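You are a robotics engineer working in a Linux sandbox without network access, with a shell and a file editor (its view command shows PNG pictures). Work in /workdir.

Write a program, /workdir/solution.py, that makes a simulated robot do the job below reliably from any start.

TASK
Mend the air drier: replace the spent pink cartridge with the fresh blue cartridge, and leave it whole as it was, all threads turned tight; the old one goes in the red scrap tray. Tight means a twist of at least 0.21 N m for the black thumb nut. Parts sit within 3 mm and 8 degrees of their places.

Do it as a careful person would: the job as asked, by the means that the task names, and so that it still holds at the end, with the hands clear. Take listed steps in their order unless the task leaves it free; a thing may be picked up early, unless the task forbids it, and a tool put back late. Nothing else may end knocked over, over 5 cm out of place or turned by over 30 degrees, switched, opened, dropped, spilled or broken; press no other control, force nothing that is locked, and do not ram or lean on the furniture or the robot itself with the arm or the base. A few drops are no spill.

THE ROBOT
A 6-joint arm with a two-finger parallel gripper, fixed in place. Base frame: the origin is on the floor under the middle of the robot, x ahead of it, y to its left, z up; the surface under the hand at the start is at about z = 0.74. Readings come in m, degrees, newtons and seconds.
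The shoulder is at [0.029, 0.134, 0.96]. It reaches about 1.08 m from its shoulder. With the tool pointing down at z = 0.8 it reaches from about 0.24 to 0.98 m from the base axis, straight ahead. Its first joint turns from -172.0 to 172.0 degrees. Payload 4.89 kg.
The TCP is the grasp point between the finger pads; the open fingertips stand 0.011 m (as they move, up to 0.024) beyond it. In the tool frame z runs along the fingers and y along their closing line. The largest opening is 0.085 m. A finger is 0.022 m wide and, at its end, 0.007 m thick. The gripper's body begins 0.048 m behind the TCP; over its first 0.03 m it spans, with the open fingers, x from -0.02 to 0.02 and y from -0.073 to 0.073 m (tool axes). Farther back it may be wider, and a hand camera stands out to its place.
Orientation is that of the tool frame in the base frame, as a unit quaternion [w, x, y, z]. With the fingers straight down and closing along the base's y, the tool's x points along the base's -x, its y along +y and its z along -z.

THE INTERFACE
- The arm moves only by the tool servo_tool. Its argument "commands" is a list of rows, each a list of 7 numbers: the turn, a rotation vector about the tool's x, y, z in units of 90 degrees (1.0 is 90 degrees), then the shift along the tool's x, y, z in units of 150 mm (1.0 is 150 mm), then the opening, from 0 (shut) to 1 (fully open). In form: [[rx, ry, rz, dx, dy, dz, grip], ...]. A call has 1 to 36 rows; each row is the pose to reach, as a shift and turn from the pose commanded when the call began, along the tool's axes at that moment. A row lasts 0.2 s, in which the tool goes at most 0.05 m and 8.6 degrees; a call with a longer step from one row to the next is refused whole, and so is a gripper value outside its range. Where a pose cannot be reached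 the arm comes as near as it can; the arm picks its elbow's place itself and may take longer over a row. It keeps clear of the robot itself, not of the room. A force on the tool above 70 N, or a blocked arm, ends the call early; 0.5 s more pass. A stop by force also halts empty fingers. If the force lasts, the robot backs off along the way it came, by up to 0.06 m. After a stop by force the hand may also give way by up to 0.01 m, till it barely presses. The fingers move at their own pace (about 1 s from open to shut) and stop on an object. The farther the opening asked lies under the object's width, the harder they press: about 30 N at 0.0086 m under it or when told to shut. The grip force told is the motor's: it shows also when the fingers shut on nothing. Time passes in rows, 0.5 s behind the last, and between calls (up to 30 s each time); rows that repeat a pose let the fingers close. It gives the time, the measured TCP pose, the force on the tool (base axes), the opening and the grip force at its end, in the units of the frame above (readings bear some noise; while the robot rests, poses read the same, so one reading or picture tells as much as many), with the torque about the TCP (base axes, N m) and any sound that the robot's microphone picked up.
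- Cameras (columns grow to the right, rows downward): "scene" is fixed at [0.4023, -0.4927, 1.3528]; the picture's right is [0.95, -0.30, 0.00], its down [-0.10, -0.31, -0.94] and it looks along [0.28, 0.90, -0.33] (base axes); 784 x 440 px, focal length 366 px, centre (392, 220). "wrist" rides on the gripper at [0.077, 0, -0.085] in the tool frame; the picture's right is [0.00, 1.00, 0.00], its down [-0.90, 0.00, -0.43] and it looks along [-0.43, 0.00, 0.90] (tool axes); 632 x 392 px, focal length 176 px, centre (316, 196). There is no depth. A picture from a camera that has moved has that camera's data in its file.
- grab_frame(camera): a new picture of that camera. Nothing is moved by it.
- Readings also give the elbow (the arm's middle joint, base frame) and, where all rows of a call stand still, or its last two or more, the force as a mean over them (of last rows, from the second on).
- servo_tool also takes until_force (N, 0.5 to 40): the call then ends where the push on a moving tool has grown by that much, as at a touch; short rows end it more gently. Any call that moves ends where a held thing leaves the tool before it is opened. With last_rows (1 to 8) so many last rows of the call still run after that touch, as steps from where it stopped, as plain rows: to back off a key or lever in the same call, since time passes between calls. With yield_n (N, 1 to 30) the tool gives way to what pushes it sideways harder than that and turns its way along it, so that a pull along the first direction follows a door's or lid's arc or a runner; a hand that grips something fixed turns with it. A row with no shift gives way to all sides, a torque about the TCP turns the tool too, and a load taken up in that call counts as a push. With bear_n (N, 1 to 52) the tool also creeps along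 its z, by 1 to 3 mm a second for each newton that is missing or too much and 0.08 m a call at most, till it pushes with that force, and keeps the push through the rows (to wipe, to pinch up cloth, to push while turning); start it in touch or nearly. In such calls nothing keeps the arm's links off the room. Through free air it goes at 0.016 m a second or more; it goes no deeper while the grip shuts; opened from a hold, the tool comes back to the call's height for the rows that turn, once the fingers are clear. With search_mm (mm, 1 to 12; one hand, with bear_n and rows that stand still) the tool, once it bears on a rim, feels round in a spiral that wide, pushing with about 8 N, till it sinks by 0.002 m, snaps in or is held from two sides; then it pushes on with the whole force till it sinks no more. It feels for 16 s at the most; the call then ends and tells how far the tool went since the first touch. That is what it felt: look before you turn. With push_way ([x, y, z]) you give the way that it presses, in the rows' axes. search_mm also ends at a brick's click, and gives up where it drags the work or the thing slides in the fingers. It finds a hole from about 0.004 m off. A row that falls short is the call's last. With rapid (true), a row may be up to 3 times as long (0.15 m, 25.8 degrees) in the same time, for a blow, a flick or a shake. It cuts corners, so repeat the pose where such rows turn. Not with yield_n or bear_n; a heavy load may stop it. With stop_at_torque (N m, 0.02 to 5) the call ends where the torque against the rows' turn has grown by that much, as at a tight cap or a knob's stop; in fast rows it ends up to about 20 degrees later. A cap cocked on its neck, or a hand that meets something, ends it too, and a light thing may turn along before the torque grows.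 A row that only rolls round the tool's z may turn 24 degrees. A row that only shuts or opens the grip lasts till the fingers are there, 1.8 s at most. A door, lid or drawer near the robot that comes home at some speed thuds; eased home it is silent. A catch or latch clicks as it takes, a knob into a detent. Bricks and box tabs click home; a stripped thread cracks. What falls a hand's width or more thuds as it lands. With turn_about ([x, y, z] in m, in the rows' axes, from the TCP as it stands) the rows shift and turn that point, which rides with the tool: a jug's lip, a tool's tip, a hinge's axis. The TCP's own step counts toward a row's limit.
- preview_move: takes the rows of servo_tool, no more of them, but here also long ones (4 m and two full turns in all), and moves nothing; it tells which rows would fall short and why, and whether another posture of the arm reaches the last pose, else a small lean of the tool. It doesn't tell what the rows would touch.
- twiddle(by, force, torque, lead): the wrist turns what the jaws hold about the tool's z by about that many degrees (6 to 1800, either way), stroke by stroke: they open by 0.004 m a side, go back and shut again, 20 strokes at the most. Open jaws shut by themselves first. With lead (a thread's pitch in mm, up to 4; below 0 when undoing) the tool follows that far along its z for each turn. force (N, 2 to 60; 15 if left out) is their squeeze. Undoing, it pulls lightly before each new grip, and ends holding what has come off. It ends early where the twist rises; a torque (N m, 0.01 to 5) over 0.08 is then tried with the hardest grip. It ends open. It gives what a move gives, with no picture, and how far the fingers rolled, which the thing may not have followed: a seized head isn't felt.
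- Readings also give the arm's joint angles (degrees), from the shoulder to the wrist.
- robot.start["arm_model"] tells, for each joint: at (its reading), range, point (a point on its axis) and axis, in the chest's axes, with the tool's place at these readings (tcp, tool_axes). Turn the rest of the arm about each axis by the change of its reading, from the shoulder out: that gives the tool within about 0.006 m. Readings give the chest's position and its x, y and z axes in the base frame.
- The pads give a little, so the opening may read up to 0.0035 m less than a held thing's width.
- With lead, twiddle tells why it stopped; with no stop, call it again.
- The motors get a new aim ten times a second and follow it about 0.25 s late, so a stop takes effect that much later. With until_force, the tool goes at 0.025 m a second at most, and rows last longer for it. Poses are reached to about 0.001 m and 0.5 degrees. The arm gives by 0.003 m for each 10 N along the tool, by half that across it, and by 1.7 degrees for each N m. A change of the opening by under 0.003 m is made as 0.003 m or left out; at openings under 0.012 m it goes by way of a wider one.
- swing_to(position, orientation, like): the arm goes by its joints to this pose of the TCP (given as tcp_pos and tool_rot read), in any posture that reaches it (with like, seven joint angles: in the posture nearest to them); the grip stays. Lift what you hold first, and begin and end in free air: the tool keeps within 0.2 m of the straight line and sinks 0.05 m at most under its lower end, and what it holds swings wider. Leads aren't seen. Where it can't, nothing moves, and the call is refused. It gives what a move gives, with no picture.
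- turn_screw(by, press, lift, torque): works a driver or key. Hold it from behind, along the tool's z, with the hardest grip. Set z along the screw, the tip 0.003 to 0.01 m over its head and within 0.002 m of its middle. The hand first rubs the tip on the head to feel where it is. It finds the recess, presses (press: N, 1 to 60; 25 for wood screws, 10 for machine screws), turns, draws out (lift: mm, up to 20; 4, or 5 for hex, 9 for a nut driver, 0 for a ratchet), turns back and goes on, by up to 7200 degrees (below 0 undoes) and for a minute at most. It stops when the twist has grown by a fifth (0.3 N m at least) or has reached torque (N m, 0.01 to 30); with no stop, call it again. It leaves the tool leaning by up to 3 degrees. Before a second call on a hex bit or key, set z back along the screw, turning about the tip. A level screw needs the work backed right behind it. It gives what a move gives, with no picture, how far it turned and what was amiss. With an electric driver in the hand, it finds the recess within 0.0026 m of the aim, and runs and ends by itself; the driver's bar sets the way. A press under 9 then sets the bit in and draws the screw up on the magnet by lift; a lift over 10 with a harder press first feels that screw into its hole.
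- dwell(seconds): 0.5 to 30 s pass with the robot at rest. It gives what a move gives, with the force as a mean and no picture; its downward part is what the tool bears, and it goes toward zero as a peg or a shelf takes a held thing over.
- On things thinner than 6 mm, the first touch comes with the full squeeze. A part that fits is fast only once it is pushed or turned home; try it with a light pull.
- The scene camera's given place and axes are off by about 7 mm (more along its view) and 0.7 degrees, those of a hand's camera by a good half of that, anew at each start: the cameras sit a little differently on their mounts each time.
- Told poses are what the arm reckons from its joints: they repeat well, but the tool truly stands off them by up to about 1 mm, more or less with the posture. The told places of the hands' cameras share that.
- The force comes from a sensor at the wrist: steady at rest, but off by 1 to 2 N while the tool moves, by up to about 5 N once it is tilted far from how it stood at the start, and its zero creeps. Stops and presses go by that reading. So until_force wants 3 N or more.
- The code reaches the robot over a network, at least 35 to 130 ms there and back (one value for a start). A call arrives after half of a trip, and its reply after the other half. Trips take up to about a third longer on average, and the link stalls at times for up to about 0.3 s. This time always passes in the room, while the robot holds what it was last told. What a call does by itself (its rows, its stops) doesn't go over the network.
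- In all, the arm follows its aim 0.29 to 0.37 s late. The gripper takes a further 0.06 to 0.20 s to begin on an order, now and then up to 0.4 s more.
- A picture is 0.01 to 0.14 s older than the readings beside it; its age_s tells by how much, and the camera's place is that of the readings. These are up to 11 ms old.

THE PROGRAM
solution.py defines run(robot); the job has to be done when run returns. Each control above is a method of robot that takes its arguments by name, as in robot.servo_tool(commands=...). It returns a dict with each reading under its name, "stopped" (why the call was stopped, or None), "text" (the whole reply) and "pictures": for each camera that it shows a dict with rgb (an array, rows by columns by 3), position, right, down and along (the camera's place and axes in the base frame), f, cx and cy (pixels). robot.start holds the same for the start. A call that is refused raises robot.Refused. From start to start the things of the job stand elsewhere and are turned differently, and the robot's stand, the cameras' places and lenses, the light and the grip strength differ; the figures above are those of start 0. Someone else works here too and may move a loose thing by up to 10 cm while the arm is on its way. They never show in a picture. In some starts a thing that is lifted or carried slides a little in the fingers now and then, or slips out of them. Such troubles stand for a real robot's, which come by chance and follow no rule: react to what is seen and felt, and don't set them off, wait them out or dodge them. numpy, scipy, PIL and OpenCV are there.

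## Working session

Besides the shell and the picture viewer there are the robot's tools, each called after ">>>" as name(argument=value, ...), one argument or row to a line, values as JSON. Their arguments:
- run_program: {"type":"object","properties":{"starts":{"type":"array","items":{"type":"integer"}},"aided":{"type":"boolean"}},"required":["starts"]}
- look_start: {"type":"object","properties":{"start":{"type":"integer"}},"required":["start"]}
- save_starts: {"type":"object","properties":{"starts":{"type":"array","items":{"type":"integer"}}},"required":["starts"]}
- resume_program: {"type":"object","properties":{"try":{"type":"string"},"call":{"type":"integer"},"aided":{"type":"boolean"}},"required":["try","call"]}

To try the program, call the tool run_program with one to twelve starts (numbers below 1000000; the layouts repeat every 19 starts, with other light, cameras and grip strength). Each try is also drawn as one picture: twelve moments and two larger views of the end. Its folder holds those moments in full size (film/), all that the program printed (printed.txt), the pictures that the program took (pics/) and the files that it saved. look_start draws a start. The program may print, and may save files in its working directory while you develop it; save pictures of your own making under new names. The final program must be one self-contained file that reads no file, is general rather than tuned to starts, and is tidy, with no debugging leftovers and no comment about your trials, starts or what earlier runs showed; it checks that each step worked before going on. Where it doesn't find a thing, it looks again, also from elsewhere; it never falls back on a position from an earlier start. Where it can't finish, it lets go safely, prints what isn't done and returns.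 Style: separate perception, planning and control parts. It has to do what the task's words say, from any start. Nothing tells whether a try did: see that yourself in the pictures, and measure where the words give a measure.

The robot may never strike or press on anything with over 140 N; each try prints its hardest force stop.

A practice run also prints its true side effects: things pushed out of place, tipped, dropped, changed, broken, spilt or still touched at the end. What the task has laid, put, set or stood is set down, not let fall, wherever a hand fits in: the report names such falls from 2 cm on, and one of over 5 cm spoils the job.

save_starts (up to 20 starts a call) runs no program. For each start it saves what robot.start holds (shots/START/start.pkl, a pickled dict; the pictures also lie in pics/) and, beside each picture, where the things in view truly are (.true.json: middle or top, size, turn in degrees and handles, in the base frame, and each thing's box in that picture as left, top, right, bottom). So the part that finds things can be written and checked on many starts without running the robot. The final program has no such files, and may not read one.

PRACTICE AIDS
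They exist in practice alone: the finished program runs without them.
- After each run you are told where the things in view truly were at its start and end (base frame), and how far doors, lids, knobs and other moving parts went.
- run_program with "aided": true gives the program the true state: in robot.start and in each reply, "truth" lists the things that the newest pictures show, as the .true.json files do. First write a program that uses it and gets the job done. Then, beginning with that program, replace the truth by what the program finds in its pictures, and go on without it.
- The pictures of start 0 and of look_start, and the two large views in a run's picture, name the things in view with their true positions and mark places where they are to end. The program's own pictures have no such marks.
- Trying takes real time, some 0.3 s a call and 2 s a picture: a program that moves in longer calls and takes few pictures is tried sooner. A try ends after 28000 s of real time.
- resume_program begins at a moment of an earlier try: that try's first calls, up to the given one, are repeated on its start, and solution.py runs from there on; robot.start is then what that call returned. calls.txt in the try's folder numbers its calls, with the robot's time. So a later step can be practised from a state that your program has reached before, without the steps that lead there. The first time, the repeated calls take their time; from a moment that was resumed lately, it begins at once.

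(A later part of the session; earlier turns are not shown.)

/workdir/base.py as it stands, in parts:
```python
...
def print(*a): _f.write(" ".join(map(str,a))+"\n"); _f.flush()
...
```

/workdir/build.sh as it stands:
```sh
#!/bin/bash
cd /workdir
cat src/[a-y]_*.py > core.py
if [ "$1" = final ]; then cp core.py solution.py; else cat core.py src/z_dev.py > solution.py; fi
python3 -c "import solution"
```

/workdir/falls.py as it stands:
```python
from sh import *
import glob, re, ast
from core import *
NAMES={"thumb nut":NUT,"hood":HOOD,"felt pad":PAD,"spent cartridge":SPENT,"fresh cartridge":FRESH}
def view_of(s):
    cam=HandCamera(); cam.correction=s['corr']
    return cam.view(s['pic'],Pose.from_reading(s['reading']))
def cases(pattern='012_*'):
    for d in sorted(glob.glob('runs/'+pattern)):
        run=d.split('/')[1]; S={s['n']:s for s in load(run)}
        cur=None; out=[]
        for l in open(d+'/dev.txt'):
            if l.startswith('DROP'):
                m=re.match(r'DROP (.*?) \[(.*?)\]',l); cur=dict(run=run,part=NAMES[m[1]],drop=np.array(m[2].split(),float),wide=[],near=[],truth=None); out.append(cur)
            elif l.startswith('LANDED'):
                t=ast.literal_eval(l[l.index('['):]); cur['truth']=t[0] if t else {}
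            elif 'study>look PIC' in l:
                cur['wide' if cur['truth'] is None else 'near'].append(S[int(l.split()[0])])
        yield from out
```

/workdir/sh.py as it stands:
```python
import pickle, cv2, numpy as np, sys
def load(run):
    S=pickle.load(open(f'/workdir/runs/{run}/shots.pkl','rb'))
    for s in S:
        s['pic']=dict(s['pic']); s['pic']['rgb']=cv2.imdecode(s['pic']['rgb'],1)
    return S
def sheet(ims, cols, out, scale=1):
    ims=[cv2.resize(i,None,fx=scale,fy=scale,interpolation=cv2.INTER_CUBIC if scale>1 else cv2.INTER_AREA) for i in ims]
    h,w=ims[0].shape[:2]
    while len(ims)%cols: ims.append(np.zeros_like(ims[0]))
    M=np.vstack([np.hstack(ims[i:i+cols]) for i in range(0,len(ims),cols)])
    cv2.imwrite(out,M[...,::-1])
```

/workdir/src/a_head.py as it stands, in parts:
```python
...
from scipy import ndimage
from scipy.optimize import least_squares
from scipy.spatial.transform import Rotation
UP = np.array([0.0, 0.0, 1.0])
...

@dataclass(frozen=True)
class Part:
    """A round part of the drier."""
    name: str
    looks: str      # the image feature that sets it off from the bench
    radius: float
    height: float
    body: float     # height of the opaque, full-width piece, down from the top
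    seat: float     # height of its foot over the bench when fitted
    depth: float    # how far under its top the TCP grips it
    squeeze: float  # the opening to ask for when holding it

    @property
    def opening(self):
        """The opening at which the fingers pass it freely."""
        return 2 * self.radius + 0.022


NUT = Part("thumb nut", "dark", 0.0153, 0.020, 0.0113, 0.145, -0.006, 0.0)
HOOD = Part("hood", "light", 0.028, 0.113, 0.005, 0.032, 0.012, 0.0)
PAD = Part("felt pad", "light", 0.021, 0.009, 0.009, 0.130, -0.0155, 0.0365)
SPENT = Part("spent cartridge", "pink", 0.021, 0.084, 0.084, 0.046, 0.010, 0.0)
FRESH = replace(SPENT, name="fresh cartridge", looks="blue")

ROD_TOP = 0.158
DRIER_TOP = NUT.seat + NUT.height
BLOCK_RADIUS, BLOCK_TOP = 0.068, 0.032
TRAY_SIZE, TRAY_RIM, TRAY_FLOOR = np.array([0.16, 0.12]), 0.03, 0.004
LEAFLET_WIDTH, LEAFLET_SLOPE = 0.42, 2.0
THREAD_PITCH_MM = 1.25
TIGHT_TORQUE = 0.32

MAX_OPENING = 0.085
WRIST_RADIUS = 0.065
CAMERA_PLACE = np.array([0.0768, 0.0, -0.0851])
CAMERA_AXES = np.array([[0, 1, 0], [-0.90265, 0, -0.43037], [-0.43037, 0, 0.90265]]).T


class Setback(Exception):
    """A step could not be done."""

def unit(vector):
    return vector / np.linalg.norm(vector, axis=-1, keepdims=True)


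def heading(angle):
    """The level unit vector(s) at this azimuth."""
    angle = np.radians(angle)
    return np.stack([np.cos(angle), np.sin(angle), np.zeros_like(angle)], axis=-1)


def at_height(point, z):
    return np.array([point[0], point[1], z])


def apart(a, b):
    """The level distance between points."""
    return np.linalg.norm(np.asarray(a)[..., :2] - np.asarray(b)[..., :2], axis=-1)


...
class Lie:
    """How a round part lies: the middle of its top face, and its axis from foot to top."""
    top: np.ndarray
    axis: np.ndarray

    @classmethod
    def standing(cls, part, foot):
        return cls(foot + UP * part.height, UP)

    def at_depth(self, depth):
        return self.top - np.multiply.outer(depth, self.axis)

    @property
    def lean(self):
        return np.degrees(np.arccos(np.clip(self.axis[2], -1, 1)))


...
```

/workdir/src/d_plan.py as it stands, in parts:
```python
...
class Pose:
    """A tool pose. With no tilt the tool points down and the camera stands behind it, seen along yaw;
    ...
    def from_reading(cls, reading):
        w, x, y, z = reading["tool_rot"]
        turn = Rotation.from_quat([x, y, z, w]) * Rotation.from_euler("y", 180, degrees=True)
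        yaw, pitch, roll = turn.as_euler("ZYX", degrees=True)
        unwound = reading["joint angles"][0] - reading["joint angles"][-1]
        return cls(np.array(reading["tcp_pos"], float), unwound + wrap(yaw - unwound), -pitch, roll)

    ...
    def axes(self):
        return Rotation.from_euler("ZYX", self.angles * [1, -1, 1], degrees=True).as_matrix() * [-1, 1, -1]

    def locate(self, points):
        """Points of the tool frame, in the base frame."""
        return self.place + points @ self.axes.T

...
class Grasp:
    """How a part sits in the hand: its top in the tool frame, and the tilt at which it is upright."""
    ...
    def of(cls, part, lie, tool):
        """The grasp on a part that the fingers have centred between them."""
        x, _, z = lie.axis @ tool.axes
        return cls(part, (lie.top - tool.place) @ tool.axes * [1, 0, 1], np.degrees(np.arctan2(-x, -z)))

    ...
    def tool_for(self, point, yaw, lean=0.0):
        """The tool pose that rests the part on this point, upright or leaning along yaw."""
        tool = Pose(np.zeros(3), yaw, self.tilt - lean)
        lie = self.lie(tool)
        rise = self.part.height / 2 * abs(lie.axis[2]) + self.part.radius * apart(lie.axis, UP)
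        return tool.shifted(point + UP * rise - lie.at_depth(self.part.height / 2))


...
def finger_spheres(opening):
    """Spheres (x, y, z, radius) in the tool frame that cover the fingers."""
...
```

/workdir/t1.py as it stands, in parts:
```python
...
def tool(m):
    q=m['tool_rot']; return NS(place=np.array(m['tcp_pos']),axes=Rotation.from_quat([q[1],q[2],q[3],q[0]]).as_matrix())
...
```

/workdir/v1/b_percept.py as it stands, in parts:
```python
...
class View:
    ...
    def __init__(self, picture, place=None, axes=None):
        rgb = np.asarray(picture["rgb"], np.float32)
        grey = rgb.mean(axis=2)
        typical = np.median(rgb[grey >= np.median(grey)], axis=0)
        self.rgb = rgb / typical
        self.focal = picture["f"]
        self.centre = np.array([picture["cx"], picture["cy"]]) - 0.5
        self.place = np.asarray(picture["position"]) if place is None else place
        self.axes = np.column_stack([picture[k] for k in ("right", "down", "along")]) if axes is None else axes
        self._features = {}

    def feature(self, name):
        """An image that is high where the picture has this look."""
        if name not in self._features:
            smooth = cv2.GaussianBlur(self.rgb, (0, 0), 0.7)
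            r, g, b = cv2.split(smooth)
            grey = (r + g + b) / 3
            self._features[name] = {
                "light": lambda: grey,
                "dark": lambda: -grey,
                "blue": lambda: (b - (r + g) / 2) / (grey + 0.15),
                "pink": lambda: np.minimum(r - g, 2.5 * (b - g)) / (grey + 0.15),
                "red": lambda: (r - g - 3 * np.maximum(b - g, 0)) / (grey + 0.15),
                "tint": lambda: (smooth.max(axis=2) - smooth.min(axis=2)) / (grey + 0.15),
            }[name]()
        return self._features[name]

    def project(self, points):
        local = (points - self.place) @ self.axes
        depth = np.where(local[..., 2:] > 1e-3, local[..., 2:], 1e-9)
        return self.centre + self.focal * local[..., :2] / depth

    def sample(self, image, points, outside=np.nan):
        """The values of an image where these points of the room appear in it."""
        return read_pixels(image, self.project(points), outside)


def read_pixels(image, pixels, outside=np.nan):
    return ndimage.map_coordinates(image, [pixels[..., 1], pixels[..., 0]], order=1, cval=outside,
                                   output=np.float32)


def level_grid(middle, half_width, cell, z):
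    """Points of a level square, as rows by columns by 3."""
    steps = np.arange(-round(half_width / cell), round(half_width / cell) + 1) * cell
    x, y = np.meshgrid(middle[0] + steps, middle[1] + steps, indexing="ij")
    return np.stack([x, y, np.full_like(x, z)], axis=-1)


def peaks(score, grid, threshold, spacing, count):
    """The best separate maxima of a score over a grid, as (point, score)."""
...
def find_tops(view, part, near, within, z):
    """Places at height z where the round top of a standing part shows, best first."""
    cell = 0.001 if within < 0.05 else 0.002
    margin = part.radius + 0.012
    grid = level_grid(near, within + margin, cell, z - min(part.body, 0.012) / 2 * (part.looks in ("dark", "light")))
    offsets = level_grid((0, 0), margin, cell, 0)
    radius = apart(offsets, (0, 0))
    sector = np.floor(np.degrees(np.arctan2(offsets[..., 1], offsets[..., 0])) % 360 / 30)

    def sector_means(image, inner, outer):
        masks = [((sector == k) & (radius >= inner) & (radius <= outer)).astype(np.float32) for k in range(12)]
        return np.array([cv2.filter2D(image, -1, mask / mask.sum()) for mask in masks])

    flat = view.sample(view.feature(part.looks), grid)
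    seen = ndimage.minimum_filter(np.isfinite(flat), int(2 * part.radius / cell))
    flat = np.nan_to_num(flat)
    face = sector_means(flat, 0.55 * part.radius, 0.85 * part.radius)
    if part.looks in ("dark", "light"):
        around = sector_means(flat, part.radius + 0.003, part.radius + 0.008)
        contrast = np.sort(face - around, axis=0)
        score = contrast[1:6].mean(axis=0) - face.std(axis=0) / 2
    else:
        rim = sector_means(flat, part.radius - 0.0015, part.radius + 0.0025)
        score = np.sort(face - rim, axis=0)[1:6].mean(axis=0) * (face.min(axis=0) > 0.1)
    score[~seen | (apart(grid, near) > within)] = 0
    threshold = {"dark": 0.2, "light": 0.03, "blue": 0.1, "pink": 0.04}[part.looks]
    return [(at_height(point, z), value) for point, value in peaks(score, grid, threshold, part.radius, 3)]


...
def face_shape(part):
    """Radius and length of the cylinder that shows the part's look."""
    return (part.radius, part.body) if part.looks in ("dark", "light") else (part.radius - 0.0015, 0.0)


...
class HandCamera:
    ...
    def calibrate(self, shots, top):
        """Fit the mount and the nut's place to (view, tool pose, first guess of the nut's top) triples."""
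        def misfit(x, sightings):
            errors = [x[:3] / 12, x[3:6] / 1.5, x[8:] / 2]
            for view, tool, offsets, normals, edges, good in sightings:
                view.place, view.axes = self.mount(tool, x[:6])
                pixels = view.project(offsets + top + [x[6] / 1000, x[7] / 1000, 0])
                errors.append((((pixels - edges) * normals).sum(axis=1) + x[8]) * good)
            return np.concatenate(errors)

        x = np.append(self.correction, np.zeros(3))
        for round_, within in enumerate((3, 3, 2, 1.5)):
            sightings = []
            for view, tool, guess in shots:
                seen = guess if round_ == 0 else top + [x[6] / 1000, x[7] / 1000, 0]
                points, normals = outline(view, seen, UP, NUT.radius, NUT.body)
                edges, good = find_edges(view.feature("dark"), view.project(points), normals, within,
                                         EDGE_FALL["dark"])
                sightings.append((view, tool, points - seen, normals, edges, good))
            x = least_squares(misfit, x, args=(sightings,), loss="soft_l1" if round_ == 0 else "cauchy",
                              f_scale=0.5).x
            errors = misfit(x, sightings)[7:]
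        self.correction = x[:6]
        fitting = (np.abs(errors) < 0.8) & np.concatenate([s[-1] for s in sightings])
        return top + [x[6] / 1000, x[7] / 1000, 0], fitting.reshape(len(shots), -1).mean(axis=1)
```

View /workdir/pics/a.png

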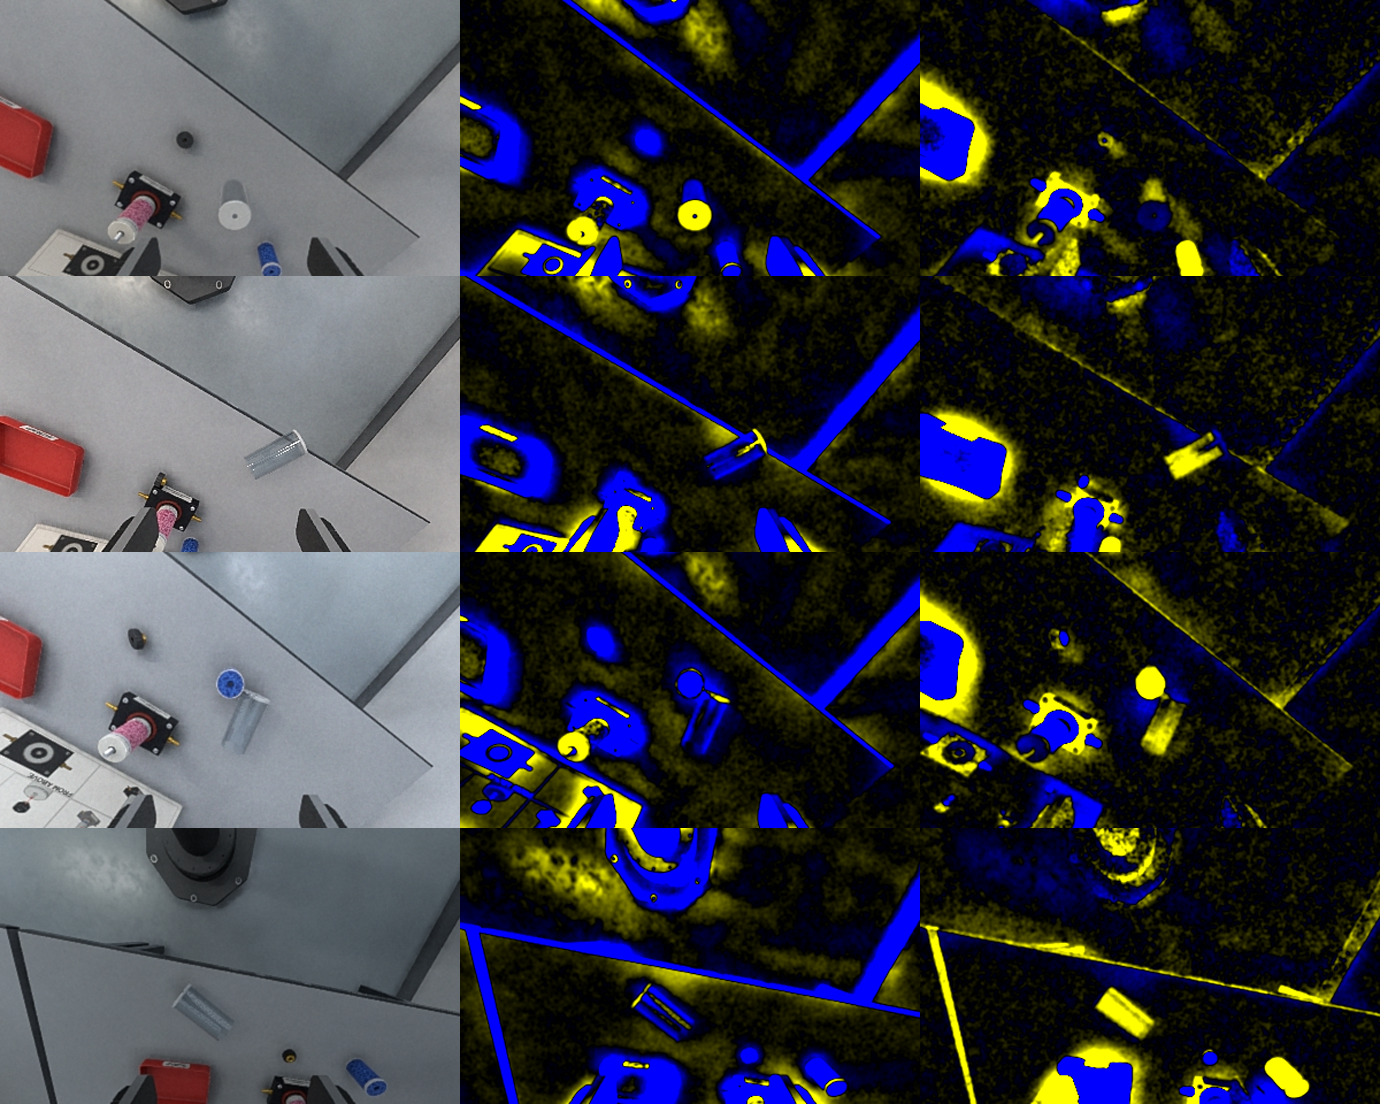

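```bash
cd /workdir && python3 - <<'EOF'
p='/workdir/src/a_head.py'
s=open(p).read()
a=s.index('@dataclass(frozen=True)\nclass Part'); b=s.index('ROD_TOP =')
s=s[:a]+'''@dataclass(frozen=True)
class Part:
    """A round part of the drier."""
    name: str
    pieces: tuple   # its cylinders from the top down, each as (radius, length, look)
    leans: tuple    # how far its axis may stand off upright when it rests on the bench
    seat: float     # height of its foot over the bench when fitted
    depth: float    # how far under its top the TCP grips it
    squeeze: float  # the opening to ask for when holding it

    @property
    def radius(self):
        return self.pieces[0][0]

    @property
    def looks(self):
        return self.pieces[0][2]

    @cached_property
    def height(self):
        return sum(length for _, length, _ in self.pieces)

    @property
    def opening(self):
        """The opening at which the fingers pass it freely."""
        return 2 * self.radius + 0.022

    def rise(self, lean):
        """The height of its top over its lowest point at this lean."""
        up, out = np.cos(np.radians(lean)), abs(np.sin(np.radians(lean)))
        depths = np.cumsum([length for _, length, _ in self.pieces])
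        return max(max(depth * up, (depth - length) * up) + radius * out
                   for (radius, length, _), depth in zip(self.pieces, depths))


def cartridge(name, colour):
    return Part(name, tuple((0.021, length, colour) for length in (0.005, 0.074, 0.005)), (0, 90), 0.046, 0.010, 0.0)


NUT = Part("thumb nut", ((0.0153, 0.0113, "dark"), (0.0095, 0.0087, "brass")), (0, 46, 90, 180), 0.145, -0.006, 0.0)
HOOD = Part("hood", ((0.028, 0.005, "light"), (0.028, 0.108, "clear")), (0, 90, 180), 0.032, 0.012, 0.0)
PAD = Part("felt pad", ((0.021, 0.009, "light"),), (0, 45, 90), 0.130, -0.0155, 0.0365)
SPENT = cartridge("spent cartridge", "pink")
FRESH = cartridge("fresh cartridge", "blue")

BORE_RADIUS = 0.0046
'''+s[b:]
s=s.replace('''    def at_depth(self, depth):''','''    @classmethod
    def resting(cls, part, point, lean, azimuth):
        """The part at rest with its middle over this point, its top leaning toward the azimuth."""
        axis = np.cos(np.radians(lean)) * UP + np.sin(np.radians(lean)) * heading(azimuth)
        return cls(at_height(point + axis * part.height / 2, point[2] + part.rise(lean)), axis)

    def shifted(self, shift):
        return Lie(self.top + shift, self.axis)

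    def at_depth(self, depth):''')
s=s.replace("from scipy.optimize import least_squares","from scipy.optimize import least_squares, minimize")
open(p,'w').write(s)
p='/workdir/src/b_percept.py'
s=open(p).read()
s=s.replace("z - min(part.body, 0.012) / 2 * (part.looks in (\"dark\", \"light\"))","z - face_shape(part)[1] / 2")
s=s.replace('''(part.radius, part.body) if''','''part.pieces[0][:2] if''')
s=s.replace("NUT.radius, NUT.body","*face_shape(NUT)")
s=s.replace('''        self._features = {}
''','''        self.hidden = np.zeros(grey.shape, bool)
        self._images = {}
''')
a=s.index("    def feature(self, name):"); b=s.index("    def project(")
s=s[:a]+'''    def _image(self, key, make):
        if key not in self._images:
            self._images[key] = make()
        return self._images[key]

    @cached_property
    def smooth(self):
        return cv2.GaussianBlur(self.rgb, (0, 0), 0.7)

    @cached_property
    def relative(self):
        """The colours as multiples of those of the plain bench nearby."""
        plain = (self.feature("tint") < 0.15) & (self.feature("light") > 0.5)
        bench = np.clip(np.where(plain[..., None], self.smooth, 0.9) * 150, 0, 255).astype(np.uint8)
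        return self.smooth * 150 / cv2.GaussianBlur(cv2.medianBlur(bench, 71).astype(np.float32), (0, 0), 5)

    def feature(self, name):
        """An image that is high where the picture has this look."""
        r, g, b = np.moveaxis(self.smooth, 2, 0)
        grey = self._image("light", lambda: (r + g + b) / 3)
        return self._image(name, {
            "light": lambda: grey,
            "dark": lambda: -grey,
            "blue": lambda: (b - (r + g) / 2) / (grey + 0.15),
            "pink": lambda: np.minimum(r - g, 2.5 * (b - g)) / (grey + 0.15),
            "red": lambda: (r - g - 3 * np.maximum(b - g, 0)) / (grey + 0.15),
            "brass": lambda: np.minimum(g - b, r - b) / (grey + 0.15),
            "tint": lambda: (self.smooth.max(axis=2) - self.smooth.min(axis=2)) / (grey + 0.15),
        }[name])

    def likeness(self, look):
        """From -1 to 1, how much each pixel has this look; 0 where the hand is in the way."""
        def make():
            shade, cool = self.relative.mean(axis=2), self.relative[..., 2] - self.relative[..., 0]
            if look in ("blue", "pink", "brass"):
                image = self.feature(look) / {"blue": 0.2, "pink": 0.07, "brass": 0.18}[look] - 1.5
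            else:
                image = {"dark": np.minimum((0.62 - shade) / 0.12, (0.25 - self.feature("tint")) / 0.1),
                         "light": np.minimum((shade - 1.04) / 0.05, (0.25 - self.feature("tint")) / 0.1),
                         "clear": np.min([cool / 0.025 - 1, (0.25 - cool) / 0.05, (shade - 0.6) / 0.1], axis=0)}[look]
            return np.clip(image, -1, 1) * ~self.hidden

        return self._image(("like", look), make)

    def edges(self, blur):
        """Two images: the cosine and the sine of twice each edge's direction, fading to 0 off the edges."""
        def make():
            dx, dy = (cv2.Scharr(self.smooth, -1, *order) / 32 for order in ((1, 0), (0, 1)))
            strongest = ndimage.maximum_filter((dx ** 2 + dy ** 2).mean(axis=2), 3) + 0.012 ** 2
            return [ndimage.gaussian_filter(image.mean(axis=2) / strongest * ~self.hidden, blur)
                    for image in (dy ** 2 - dx ** 2, -2 * dx * dy)]

        return self._image(("edges", blur), make)

    def hide(self, centres, radii):
        """Mark what these spheres cover together as hidden."""
        rims = centres[:, None] + radii[:, None, None] * (heading(np.arange(0.0, 360, 45)) @ self.axes.T)
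        hull = cv2.convexHull(np.clip(self.project(rims.reshape(-1, 3)), -4000, 4000).astype(np.int32))
        self.hidden |= cv2.fillConvexPoly(np.zeros(self.hidden.shape, np.uint8), hull, 1) > 0

'''+s[b:]
open(p,'w').write(s)
EOF
cat > src/c_percept3.py <<'EOF'
def visible(part, lie, eye, points):
    """Which of these points of a part its own opaque pieces do not hide from the eye."""
    rays = points[:, None] + unit(eye - points)[:, None] * np.geomspace(0.001, 0.05, 8)[:, None] - lie.top
    depth = -rays @ lie.axis
    out = np.linalg.norm(rays + depth[..., None] * lie.axis, axis=-1)
    free, start = np.ones(len(points), bool), 0.0
    for radius, length, look in part.pieces:
        if look != "clear":
            free &= ~((out < radius - 0.00005) & (depth > start) & (depth < start + length)).any(axis=1)
        start += length
    return free


def sketch(part, lie, eye):
    """What the eye sees of a part: (points, short steps along) of its edges, and (points, areas) by look."""
    toward = eye - lie.top
    first = unit(toward - (toward @ lie.axis) * lie.axis + 1e-9)
    second = np.cross(lie.axis, first)
    turn = np.linspace(0, 2 * np.pi, 24, endpoint=False)[:, None]
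    spokes, rounds = np.cos(turn) * first + np.sin(turn) * second, np.cos(turn) * second - np.sin(turn) * first
    rings, lines, patches, start = set(), [], {}, 0.0
    for radius, length, look in part.pieces:
        count = int(length / 0.008) + 1
        middles = lie.at_depth(start + (np.arange(count) + 0.5) * length / count)
        graze = min(1.0, radius / max(toward @ first, 1e-9))
        for side in (-1, 1):
            lines.append((middles + radius * (graze * first + side * np.sqrt(1 - graze ** 2) * second),
                          np.tile(lie.axis * length / count, (count, 1))))
        wall = (middles[:, None] + radius * spokes[::2]).reshape(-1, 3)
        surfaces = [(wall, np.tile(spokes[::2], (count, 1)) * radius * length / count)]
        for depth, outward in ((start, lie.axis), (start + length, -lie.axis)):
            rings.add((radius, round(depth, 4)))
            if look != "clear":
                rings.add((BORE_RADIUS, round(depth, 4)))
                surfaces.append((lie.at_depth(depth) + 0.7 * radius * spokes[::2], outward * radius ** 2 / 2))
        for points, normals in surfaces:
            areas = np.maximum((unit(eye - points) * normals).sum(axis=1), 0) * visible(part, lie, eye, points)
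            patches.setdefault(look, []).append((points[areas > 0], areas[areas > 0]))
        start += length
    lines += [(lie.at_depth(depth) + radius * spokes, rounds * radius * turn[1]) for radius, depth in sorted(rings)]
    points, steps = map(np.concatenate, zip(*lines))
    seen = visible(part, lie, eye, points)
    return (points[seen], steps[seen]), {look: [*map(np.concatenate, zip(*both))] for look, both in patches.items()}


def match(views, part, lie, shifts, blur=0.0):
    """For each shift of the part from this lie: how well the views show its edges, and its colours."""
    edge, colour = np.zeros(len(shifts)), np.zeros(len(shifts))
    for view in views:
        (points, steps), patches = sketch(part, lie, view.place)
        way = (view.project(points + steps / 2) - view.project(points - steps / 2)) @ [1, 1j]
        weights = way ** 2 / (np.abs(way) + 1e-9) / np.abs(way).sum()
        pixels = view.project(points + shifts[:, None])
        cosine, sine = (read_pixels(image, pixels, 0) for image in view.edges(blur))
        edge += cosine @ weights.real + sine @ weights.imag
        shares = {look: np.sqrt(areas.sum()) + 1e-9 for look, (_, areas) in patches.items()}
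        for look, (points, areas) in patches.items():
            likeness = view.sample(view.likeness(look), points + shifts[:, None], 0)
            colour += likeness @ areas / shares[look] / sum(shares.values())
    return edge / len(views), colour / len(views)


def climb(score, count):
    """The best values near zero for the count arguments of a score, each scaled to about a millimetre."""
    simplex = np.vstack([np.zeros(count), 1.5 * np.eye(count)])
    return minimize(lambda x: -score(x), np.zeros(count), method="Nelder-Mead",
                    options={"initial_simplex": simplex, "xatol": 0.1, "fatol": 0.002, "maxfev": 250}).x


def polish(views, part, lie):
    """Fit the place and axis of a part to the views; gives its lie and the score of the fit."""
    middle = lie.at_depth(part.height / 2)
    first = unit(np.cross(lie.axis, [0.3, 0.9, 0.1]))
    turns = np.array([first, np.cross(lie.axis, first)]) / max(part.radius, part.height / 2)

    def varied(x):
        axis = unit(lie.axis + x[3:] / 1000 @ turns)
        return Lie(middle + x[:3] / 1000 + axis * part.height / 2, axis)

    def score(x):
        edge, colour = match(views, part, varied(x), np.zeros((1, 3)), 0.5)
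        return edge[0] + 0.3 * colour[0]

    best = climb(score, 5)
    return varied(best), score(best)


def suspects(views, part, near, within, bench):
    """Points of the bench over which the views agree on the part's colours."""
    cell, found = 0.005, []
    looks = {look for _, _, look in part.pieces}
    for z in {round(part.rise(0) - 0.003, 3), part.radius}:
        grid = level_grid(near, within, cell, bench + z)
        votes = np.mean([np.max([view.sample(view.likeness(look), grid, 0) for look in looks], axis=0)
                         for view in views], axis=0)
        size = 2 * int(0.7 * part.radius / cell) + 1
        score = ndimage.uniform_filter(votes, size) - 0.7 * ndimage.uniform_filter(votes, 3 * size + 2)
        found += peaks(score, grid, 0.35, 0.04, 4)
    return [at_height(point, bench) for point, _ in found]


def find_part(views, part, points, spread):
    """The lie that fits the views best, and its score, of those at rest within spread of these points."""
    shifts = level_grid((0, 0), spread, 0.003, 0).reshape(-1, 3)
    step = 15 if part.height > 0.05 else 30
    options = []
    for point in points:
        for lean in part.leans:
            for azimuth in np.arange(0.0, 360, step if 0 < lean < 180 else 360):
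                lie = Lie.resting(part, point, lean, azimuth)
                edge, colour = match(views, part, lie, shifts, 1.2)
                score = edge + 0.2 * colour
                options.append((score.max(), lie.shifted(shifts[score.argmax()])))
    best = sorted(options, key=lambda option: -option[0])[:4]
    return max((polish(views, part, lie) for _, lie in best), key=lambda fit: fit[1], default=(None, 0.0))


EOF
python3 - <<'EOF'
p='/workdir/src/d_plan.py'
s=open(p).read()
s=s.replace('''        lie = self.lie(tool)
        rise = self.part.height / 2 * abs(lie.axis[2]) + self.part.radius * apart(lie.axis, UP)
        return tool.shifted(point + UP * rise - lie.at_depth(self.part.height / 2))
''','''        return tool.shifted(Lie.resting(self.part, point, lean, yaw).top - self.lie(tool).top)
''')
open(p,'w').write(s)
EOF
./build.sh
cat >> falls.py <<'EOF'
def masked(s):
    v=view_of(s); T=Pose.from_reading(s['reading']); sp=finger_spheres(s['reading']['grip_width'])
    v.hide(T.locate(sp[:,:3]),sp[:,3]); return v
def draw(s,v,part,lie,R=60,k=3):
    (p,st),_=sketch(part,lie,v.place)
    u,w=v.project(lie.at_depth(part.height/2)).astype(int)
    u=np.clip(u,0,631);w=np.clip(w,0,391)
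    im=cv2.resize(cv2.copyMakeBorder(s['pic']['rgb'],R,R,R,R,0)[w:w+2*R,u:u+2*R],None,fx=k,fy=k,interpolation=cv2.INTER_CUBIC)
    for q in v.project(p):
        x,y=((q-[u-R,w-R]+0.5)*k).astype(int); cv2.circle(im,(int(x),int(y)),1,(0,255,0),-1)
    return im
EOF
cat > t3.py <<'EOF'
from falls import *
import time
from multiprocessing import Pool
def one(c):
    part=c['part']; t0=time.process_time()
    V=[masked(s) for s in c['wide']]
    pts=suspects(V,part,c['drop'],0.3,c['drop'][2])
    lie,sc=find_part(V,part,pts,0.024)
    tr=np.array(c['truth']['centre']) if c['truth'] else np.zeros(3)
    out=f"{c['run'][9:]} {part.name[:6]} n={len(V)} sus={len(pts)} tilt {c['truth'].get('tilt')} z {tr[2]}"
    if lie is not None:
        out+=f" | wide {sc:.2f} lean {lie.lean:.0f} err {np.round((lie.at_depth(part.height/2)-tr)*1000)}"
    t1=time.process_time()
    if c['near'] and tr[2]>0.7 and lie is not None:
        V=[masked(s) for s in c['near']]
        lie,sc=find_part(V,part,[at_height(lie.at_depth(part.height/2),c['drop'][2])],0.012)
        out+=f" | near {sc:.2f} lean {lie.lean:.0f} err {np.round((lie.at_depth(part.height/2)-tr)*1000,1)}"
    return out+f" t {t1-t0:.1f} {time.process_time()-t1:.1f}"
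if __name__=='__main__':
    cv2.setNumThreads(1)
    C=sorted(cases(),key=lambda c:c['part'].name)
    if len(sys.argv)>1: C=[c for c in C if c['part'].name.startswith(sys.argv[1])]
    with Pool(8) as p: print("\n".join(p.map(one,C)))
EOF
nproc; time OMP_NUM_THREADS=1 OPENBLAS_NUM_THREADS=1 python3 t3.py
```

```text
2
13 felt p n=3 sus=8 tilt 0 z 0.744 | wide 0.88 lean 6 err [ 0. -1.  3.] | near 0.84 lean 2 err [-0.5 -0.7  1.8] t 3.8 1.9
14 felt p n=3 sus=7 tilt 0 z 0.744 | wide 0.80 lean 4 err [-1.  0.  1.] | near 0.83 lean 3 err [-1.5  0.6 -0.2] t 4.2 2.1
15 felt p n=3 sus=7 tilt 0 z 0.744 | wide 0.82 lean 4 err [ 0. -0.  2.] | near 0.81 lean 2 err [ 0.2 -0.2  0.4] t 3.7 2.0
16 felt p n=3 sus=8 tilt 0 z 0.744 | wide 0.70 lean 8 err [-0. -1.  7.] | near 0.73 lean 4 err [-0.5 -0.1  3.4] t 4.2 2.3
17 felt p n=3 sus=8 tilt 0 z 0.744 | wide 0.84 lean 3 err [-0. -0.  2.] | near 0.83 lean 2 err [ 0.2 -0.5  1. ] t 4.4 2.1
18 felt p n=3 sus=8 tilt 0 z 0.744 | wide 0.84 lean 5 err [-0.  0.  1.] | near 0.83 lean 3 err [-0.   0.9  0.3] t 4.6 2.1
19 felt p n=3 sus=8 tilt 0 z 0.744 | wide 0.87 lean 6 err [-0. -0.  2.] | near 0.85 lean 4 err [-0.2  0.1  0.6] t 4.0 2.5
24 felt p n=3 sus=8 tilt 0 z 0.744 | wide 0.86 lean 4 err [-0. -1.  3.] | near 0.85 lean 2 err [-0.2 -0.4  1.2] t 4.4 2.1
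26 felt p n=3 sus=8 tilt 0 z 0.744 | wide 0.90 lean 7 err [-0. -0.  2.] | near 0.89 lean 4 err [-0.5  0.2  1.5] t 4.0 2.2
31 felt p n=3 sus=8 tilt 0 z 0.744 | wide 0.84 lean 2 err [ 0.  1. -0.] | near 0.87 lean 3 err [ 0.3  0.6 -0.7] t 4.9 2.0
13 fresh  n=3 sus=3 tilt 90 z 0.761 | wide 0.38 lean 87 err [-1.  1.  1.] | near 0.64 lean 90 err [-0.1 -0.6 -0.8] t 5.1 3.8
14 fresh  n=3 sus=3 tilt 90 z 0.761 | wide 0.48 lean 91 err [-0. -1. -1.] | near 0.63 lean 90 err [-0.5 -0.1 -1. ] t 4.3 3.8
15 fresh  n=3 sus=2 tilt 0 z 0.782 | wide 0.57 lean 3 err [1. 0. 1.] | near 0.57 lean 3 err [ 1.1  0.4 -0.3] t 4.6 3.3
16 fresh  n=3 sus=3 tilt 90 z 0.761 | wide 0.51 lean 89 err [-2. -1.  2.] | near 0.55 lean 90 err [ 1.6 -1.   1. ] t 5.6 5.0
17 fresh  n=3 sus=3 tilt 90 z 0.761 | wide 0.54 lean 90 err [-0. -0.  0.] | near 0.65 lean 90 err [ 0.  -0.3  0. ] t 4.3 3.7
18 fresh  n=3 sus=3 tilt 90 z 0.761 | wide 0.57 lean 91 err [1. 1. 0.] | near 0.70 lean 89 err [-0.2  0.6 -0.8] t 4.8 3.6
19 fresh  n=3 sus=2 tilt 0 z 0.782 | wide 0.65 lean 3 err [1. 1. 0.] | near 0.63 lean 3 err [0.4 0.7 0.3] t 4.6 3.1
24 fresh  n=3 sus=3 tilt 90 z 0.761 | wide 0.59 lean 86 err [-1.  1. -3.] | near 0.48 lean 90 err [-0.1 -0.3 -0.9] t 5.1 3.0
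26 fresh  n=3 sus=2 tilt 0 z 0.782 | wide 0.58 lean 3 err [ 2. -1. -1.] | near 0.53 lean 3 err [ 0.5 -0.8  0.5] t 3.9 4.5
31 fresh  n=3 sus=0 tilt 90 z 0.761 t 0.3 0.0
13 hood n=3 sus=8 tilt 0 z 0.797 | wide 0.62 lean 2 err [ 1. -2.  1.] | near 0.35 lean 1 err [ 0.9  0.8 -0.3] t 7.1 2.5
14 hood n=3 sus=8 tilt 90 z 0.768 | wide 0.37 lean 87 err [ 0.  1. -0.] | near 0.41 lean 89 err [ 0.3 -0.3 -1.3] t 8.2 3.0
15 hood n=3 sus=8 tilt 0 z 0.797 | wide 0.58 lean 2 err [ 1.  1. -0.] | near 0.35 lean 1 err [-0.1 -0.1  0.8] t 8.0 2.3
16 hood n=3 sus=8 tilt 0 z 0.797 | wide 0.56 lean 3 err [ 2. -0.  2.] | near 0.30 lean 2 err [ 2.8 -0.9  0.1] t 7.5 2.8
17 hood n=3 sus=8 tilt 0 z 0.797 | wide 0.59 lean 2 err [1. 1. 1.] | near 0.37 lean 2 err [-0.1  1.4  1. ] t 8.0 2.3
18 hood n=3 sus=8 tilt 90 z 0.768 | wide 0.39 lean 89 err [1. 0. 1.] | near 0.39 lean 89 err [-0.1 -0.6  0. ] t 8.2 2.8
19 hood n=3 sus=8 tilt 90 z 0.768 | wide 0.55 lean 89 err [-0. -0.  2.] | near 0.47 lean 91 err [ 0.2 -0.2  0. ] t 7.8 2.7
24 hood n=3 sus=8 tilt 0 z 0.797 | wide 0.65 lean 2 err [-1.  2.  0.] | near 0.41 lean 1 err [-1.   1.   0.6] t 7.0 2.0
26 hood n=3 sus=7 tilt 0 z 0.797 | wide 0.57 lean 3 err [ 1. -1.  0.] | near 0.32 lean 1 err [-0.6 -1.7  2. ] t 6.9 2.1
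31 hood n=3 sus=8 tilt 90 z 0.028 | wide 0.07 lean 174 err [ 163. -573.  782.] t 8.2 0.0
13 spent  n=3 sus=4 tilt 90 z 0.761 | wide 0.56 lean 94 err [1. 2. 0.] | near 0.63 lean 91 err [ 0.5 -0.1  0.7] t 6.0 3.2
14 spent  n=3 sus=2 tilt 90 z 0.761 | wide 0.65 lean 93 err [-1.  2. -1.] | near 0.71 lean 90 err [-0.1  0.7 -0.5] t 4.3 4.0
15 spent  n=3 sus=3 tilt 90 z 0.761 | wide 0.63 lean 89 err [-0.  1.  1.] | near 0.69 lean 90 err [0.2 0.6 0.8] t 5.0 3.3
16 spent  n=3 sus=3 tilt 90 z 0.761 | wide 0.56 lean 91 err [-0. -2.  5.] | near 0.58 lean 90 err [ 0.6 -1.9  1.9] t 5.4 4.6
17 spent  n=3 sus=3 tilt 90 z 0.761 | wide 0.61 lean 91 err [-0. -0.  0.] | near 0.71 lean 91 err [-0.4 -0.7  0.4] t 4.3 3.1
18 spent  n=3 sus=2 tilt 0 z 0.782 | wide 0.73 lean 1 err [ 0.  0. -1.] | near 0.69 lean 1 err [-0.2  0.2 -1.7] t 4.9 3.0
19 spent  n=3 sus=3 tilt 90 z 0.761 | wide 0.68 lean 93 err [-1.  0.  0.] | near 0.69 lean 90 err [-0.2  0.6  0.8] t 5.4 3.2
24 spent  n=3 sus=3 tilt 90 z 0.761 | wide 0.64 lean 87 err [-1. -2.  2.] | near 0.66 lean 90 err [-0.2 -0.1  0.2] t 3.7 3.1
26 spent  n=3 sus=2 tilt 0 z 0.782 | wide 0.72 lean 1 err [1. 1. 3.] | near 0.63 lean 1 err [ 0.1  0.1 -0.3] t 4.4 3.2
31 spent  n=3 sus=2 tilt 90 z 0.761 | wide 0.58 lean 89 err [-0.  1. -1.] | near 0.65 lean 90 err [-0.5  0.5 -0.6] t 4.0 3.0
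13 thumb  n=3 sus=8 tilt 0 z 0.75 | wide 0.87 lean 11 err [ 1. -1.  2.] | near 0.89 lean 7 err [ 1.  -0.1 -0. ] t 5.8 2.8
14 thumb  n=3 sus=8 tilt 90 z 0.756 | wide 0.35 lean 91 err [-0. -0. -1.] | near 0.49 lean 90 err [-0.3  0.6 -0.4] t 4.6 1.8
15 thumb  n=3 sus=8 tilt 90 z 0.756 | wide 0.46 lean 86 err [0. 1. 1.] | near 0.57 lean 87 err [ 0.5 -0.1  1.3] t 5.9 1.9
16 thumb  n=3 sus=8 tilt 180 z 0.75 | wide 0.41 lean 176 err [-2.  3.  2.] | near 0.62 lean 177 err [-0.2 -0.5  3.2] t 4.9 2.2
17 thumb  n=3 sus=8 tilt 90 z 0.016 | wide 0.38 lean 37 err [ -95. -316.  743.] t 5.5 0.0
18 thumb  n=3 sus=8 tilt 46 z 0.753 | wide 0.67 lean 13 err [ 0. -1. -6.] | near 0.66 lean 42 err [ 0.   0.6 -0.6] t 5.0 2.4
19 thumb  n=3 sus=8 tilt 180 z 0.75 | wide 0.63 lean 179 err [ 0. -1. -0.] | near 0.74 lean 178 err [0.6 0.  0.8] t 5.7 2.0
24 thumb  n=3 sus=8 tilt 180 z 0.75 | wide 0.57 lean 175 err [-0.  0. -0.] | near 0.72 lean 178 err [ 0.7 -0.4  0.7] t 5.3 2.3
26 thumb  n=3 sus=8 tilt 180 z 0.75 | wide 0.58 lean 178 err [ 1. -0. -0.] | near 0.71 lean 177 err [ 0.8 -0.   0.7] t 5.6 2.1
31 thumb  n=3 sus=8 tilt 46 z 0.013 | wide 0.30 lean 9 err [ 375. -239.  740.] t 4.8 0.0
real	3m21.493s
user	6m33.150s
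sys	0m2.371s
```

```bash
cd /workdir && cat >> src/c_percept3.py <<'EOF'
def find_in_hand(view, part, lie, hand_axes):
    """The lie of a held part, which may have slid between the fingers or turned about their closing line."""
    pivot = lie.at_depth(min(0.02, part.height / 2))

    def turned(angle):
        turn = Rotation.from_rotvec(hand_axes[:, 1] * angle, degrees=True)
        return Lie(pivot + turn.apply(lie.top - pivot), turn.apply(lie.axis))

    def score(moved):
        return match([view], part, moved, np.zeros((1, 3)), 0.6)[0][0]

    slides = np.array([(x, 0, z) for x in np.arange(-0.012, 0.0121, 0.001) for z in np.arange(-0.021, 0.0211, 0.0015)])
    options = []
    for angle in np.arange(-30.0, 31, 3):
        edge = match([view], part, turned(angle), slides @ hand_axes.T, 1.0)[0] - 3 * np.linalg.norm(slides, axis=1)
        options.append((edge.max() - abs(angle) / 500, angle, slides[edge.argmax()]))
    _, angle, slide = max(options, key=lambda option: option[0])

    def varied(x):
        return turned(angle + x[3]).shifted(hand_axes @ (slide + x[:3] / 2000))

    found = varied(climb(lambda x: score(varied(x)), 4))
    return found, score(found), score(lie)


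EOF
./build.sh; cat > t4.py <<'EOF'
from falls import *
ims=[]; rows=[]
SH={"thumb nut":"black thumb nut","hood":"clear drier hood","felt pad":"felt pad","spent cartridge":"spent pink cartridge","fresh cartridge":"fresh blue cartridge"}
for r in sys.argv[1:]:
    for s in load(r):
        if s['grasp'] and s['reading']['finger_force']>1:
            part=NAMES[s['grasp'][0]]; g=Grasp(part,s['grasp'][1],s['grasp'][2]); T=Pose.from_reading(s['reading'])
            v=view_of(s); lie=g.lie(T)
            f,sc,sc0=find_in_hand(v,part,lie,T.axes)
            g2=Grasp.of(part,f,T)
            tr=[t for t in s['truth'] or [] if t['name']==SH[part.name] and np.linalg.norm(t['centre']-T.place)<0.08]
            e=lambda l: np.round((l.at_depth(part.height/2)-tr[0]['centre'])@T.axes*1000,1) if tr else None
            rows.append(f"{part.name[:6]:6} {r[9:]:>3} #{s['n']:<3} {sc0:.2f}>{sc:.2f} dtop {np.round((f.top-lie.top)@T.axes*1000,1)} dfoot {np.round((f.at_depth(part.height)-lie.at_depth(part.height))@T.axes*1000,1)} dtilt {g2.tilt-g.tilt:.1f} | err prior {e(lie)} fit {e(f)} {tr[0]['tilt'] if tr else ''}")
            if r==sys.argv[1]: ims.append(draw(s,v,part,f,R=75,k=2.2))
print("\n".join(sorted(rows)))
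sheet(ims,4,'pics/a.png')
EOF
python3 t4.py 011_start11 011_start2 011_start6 011_start10
```

```text
felt p   2 #46  0.21>0.32 dtop [-3.4 -2.5  3.8] dfoot [-3.1 -2.5  3.8] dtilt 1.6 | err prior [ 0.3  0.4 -1.5] fit [-3.  -2.1  2.3] 1
felt p   2 #89  0.20>0.40 dtop [-3.8 -0.7 12.4] dfoot [-6.8 -0.7 11.9] dtilt -19.2 | err prior [-1.6 -0.2 -0.6] fit [-6.9 -0.9 11.5] 0
felt p   6 #46  0.13>0.43 dtop [-5.2 -0.  12.5] dfoot [-9.  -0.  11.6] dtilt -25.0 | err prior [0.5 0.4 0.2] fit [-6.6  0.4 12.2] 0
felt p   6 #85  0.16>0.43 dtop [-2.8  0.3 11.4] dfoot [-6.2  0.3 10.7] dtilt -22.7 | err prior [-1.4  0.4  0.1] fit [-5.9  0.7 11.1] 0
felt p  10 #46  0.21>0.34 dtop [-4.1 -1.   6.1] dfoot [-4.2 -1.   6.1] dtilt -1.1 | err prior [-0.3 -0.5 -1.5] fit [-4.4 -1.5  4.6] 0
felt p  10 #85  0.20>0.32 dtop [-3.2 -0.9  6.4] dfoot [-3.4 -0.9  6.4] dtilt -0.9 | err prior [-1.3 -0.4 -1.5] fit [-4.6 -1.3  5. ] 0
felt p  11 #46  0.17>0.35 dtop [-9.4 -0.3 14.8] dfoot [-11.3  -0.3  14.6] dtilt -11.8 | err prior [-0.7 -0.2 -0.6] fit [-11.   -0.5  14.2] 0
felt p  11 #85  0.17>0.42 dtop [-9.6 -0.4 15.8] dfoot [-11.   -0.4  15.7] dtilt -8.8 | err prior [-1.8  0.  -0. ] fit [-12.1  -0.4  15.7] 0
fresh    2 #72  0.38>0.50 dtop [ 0.4 -0.2  1.4] dfoot [-1.3 -0.2  1.4] dtilt -1.2 | err prior [-0.4  0.6 -1. ] fit [-0.9  0.4  0.4] 0
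fresh    6 #72  0.44>0.49 dtop [ 0.2 -0.3  0.1] dfoot [-1.7 -0.3  0.1] dtilt -1.3 | err prior [0.6 0.3 0.1] fit [-0.2  0.   0.2] 0
fresh   10 #72  0.38>0.49 dtop [ 3.2 -0.1 -1.5] dfoot [ 0.6 -0.1 -1.5] dtilt -1.8 | err prior [-3.1 -0.1  1.1] fit [-1.2 -0.2 -0.4] 0
fresh   11 #72  0.41>0.50 dtop [ 0.9 -0.3  0.5] dfoot [-1.2 -0.3  0.5] dtilt -1.4 | err prior [-1.1  0.1  0.4] fit [-1.3 -0.1  0.9] 0
hood     2 #102 0.29>0.38 dtop [-1.6 -0.4  2.4] dfoot [-1.7 -0.4  2.4] dtilt -0.1 | err prior [ 0.   0.8 -0.8] fit [-1.6  0.4  1.5] 0
hood     2 #35  0.29>0.42 dtop [-1.6 -0.3  4.3] dfoot [-13.1  -0.3   3.7] dtilt -5.8 | err prior [ 0.3  0.3 -0.4] fit [-7.   0.   3.6] 0
hood     6 #35  0.27>0.36 dtop [-3.9  0.1  4.6] dfoot [-11.5   0.1   4.4] dtilt -3.8 | err prior [ 0.   0.4 -0.1] fit [-7.7  0.5  4.4] 0
hood     6 #98  0.27>0.37 dtop [-2.7  0.2  4.3] dfoot [-9.7  0.2  4.1] dtilt -3.6 | err prior [ 0.   0.  -0.3] fit [-6.2  0.2  3.9] 0
hood    10 #35  0.28>0.37 dtop [-0.7  0.2  3.4] dfoot [-11.5   0.2   2.9] dtilt -5.5 | err prior [ 0.2 -0.6 -0.3] fit [-5.9 -0.4  2.9] 0
hood    10 #98  0.28>0.34 dtop [-1.  -0.1  1.7] dfoot [-0.5 -0.1  1.7] dtilt 0.3 | err prior [ 0.1  0.  -1.4] fit [-0.7 -0.   0.2] 0
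hood    11 #102 0.27>0.34 dtop [-1.8 -0.3  2. ] dfoot [-1.5 -0.3  2. ] dtilt 0.2 | err prior [ 0.1 -0.1  0.5] fit [-1.6 -0.5  2.5] 1
hood    11 #35  0.29>0.38 dtop [-1.2 -0.2  2.1] dfoot [-1.5 -0.2  2.1] dtilt -0.2 | err prior [-0.2 -0.3  0.4] fit [-1.6 -0.6  2.6] 0
spent    2 #58  0.47>0.51 dtop [ 0.5 -0.3 -0.4] dfoot [ 1.6 -0.3 -0.4] dtilt 0.8 | err prior [ 0.2  0.6 -0.1] fit [ 1.3  0.3 -0.5] 1
spent    6 #58  0.45>0.48 dtop [ 0.6 -0.4 -0.4] dfoot [ 0.5 -0.4 -0.4] dtilt -0.1 | err prior [0.3 0.4 0.3] fit [ 0.9  0.  -0.1] 0
spent   10 #58  0.44>0.50 dtop [ 1.4 -0.  -0.6] dfoot [ 1.2 -0.  -0.6] dtilt -0.1 | err prior [-0.5 -0.4 -0.9] fit [ 0.8 -0.5 -1.5] 0
spent   11 #58  0.42>0.50 dtop [ 0.5 -0.3  0.5] dfoot [ 1.  -0.3  0.5] dtilt 0.3 | err prior [-0.5  0.1  0.5] fit [ 0.2 -0.2  1.1] 0
thumb    2 #115 0.28>0.35 dtop [-0.  -0.  -0.1] dfoot [ 1.5 -0.  -0.1] dtilt 4.5 | err prior [ 0.1 -0.  -0.5] fit [ 0.8 -0.  -0.6] 0
thumb    2 #24  0.42>0.48 dtop [-0.6 -0.1  0.5] dfoot [ 0.7 -0.1  0.5] dtilt 3.7 | err prior [ 0.  -0.5 -0.9] fit [ 0.1 -0.6 -0.4] 1
thumb    6 #111 0.32>0.40 dtop [ 0.8 -0.3 -1.4] dfoot [ 2.5 -0.3 -1.4] dtilt 4.7 | err prior [0.3 0.4 0.1] fit [ 1.9  0.1 -1.3] 0
thumb    6 #24  0.37>0.43 dtop [ 0.8 -0.4 -1.3] dfoot [ 2.3 -0.4 -1.4] dtilt 4.3 | err prior [-0.5 -0.2 -1. ] fit [ 1.1 -0.6 -2.3] 0
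thumb   10 #111 0.27>0.31 dtop [ 0.5 -0.  -1.3] dfoot [ 2.2 -0.  -1.3] dtilt 4.9 | err prior [ 0.3  0.3 -0.5] fit [ 1.7  0.2 -1.8] 0
thumb   10 #24  0.28>0.40 dtop [ 1.7 -0.1 -1.6] dfoot [ 3.6 -0.1 -1.7] dtilt 5.4 | err prior [-0.8  0.5 -1.8] fit [ 1.9  0.4 -3.5] 1
thumb   11 #115 0.34>0.41 dtop [ 0.8 -0.2 -1.5] dfoot [ 2.4 -0.2 -1.6] dtilt 4.7 | err prior [ 0.2 -0.6  0.5] fit [ 1.8 -0.8 -1. ] 1
thumb   11 #24  0.37>0.45 dtop [ 0.1 -0.   0.5] dfoot [ 0.9 -0.   0.5] dtilt 2.3 | err prior [-0.5  0.1  0. ] fit [-0.1  0.1  0.5] 1
```

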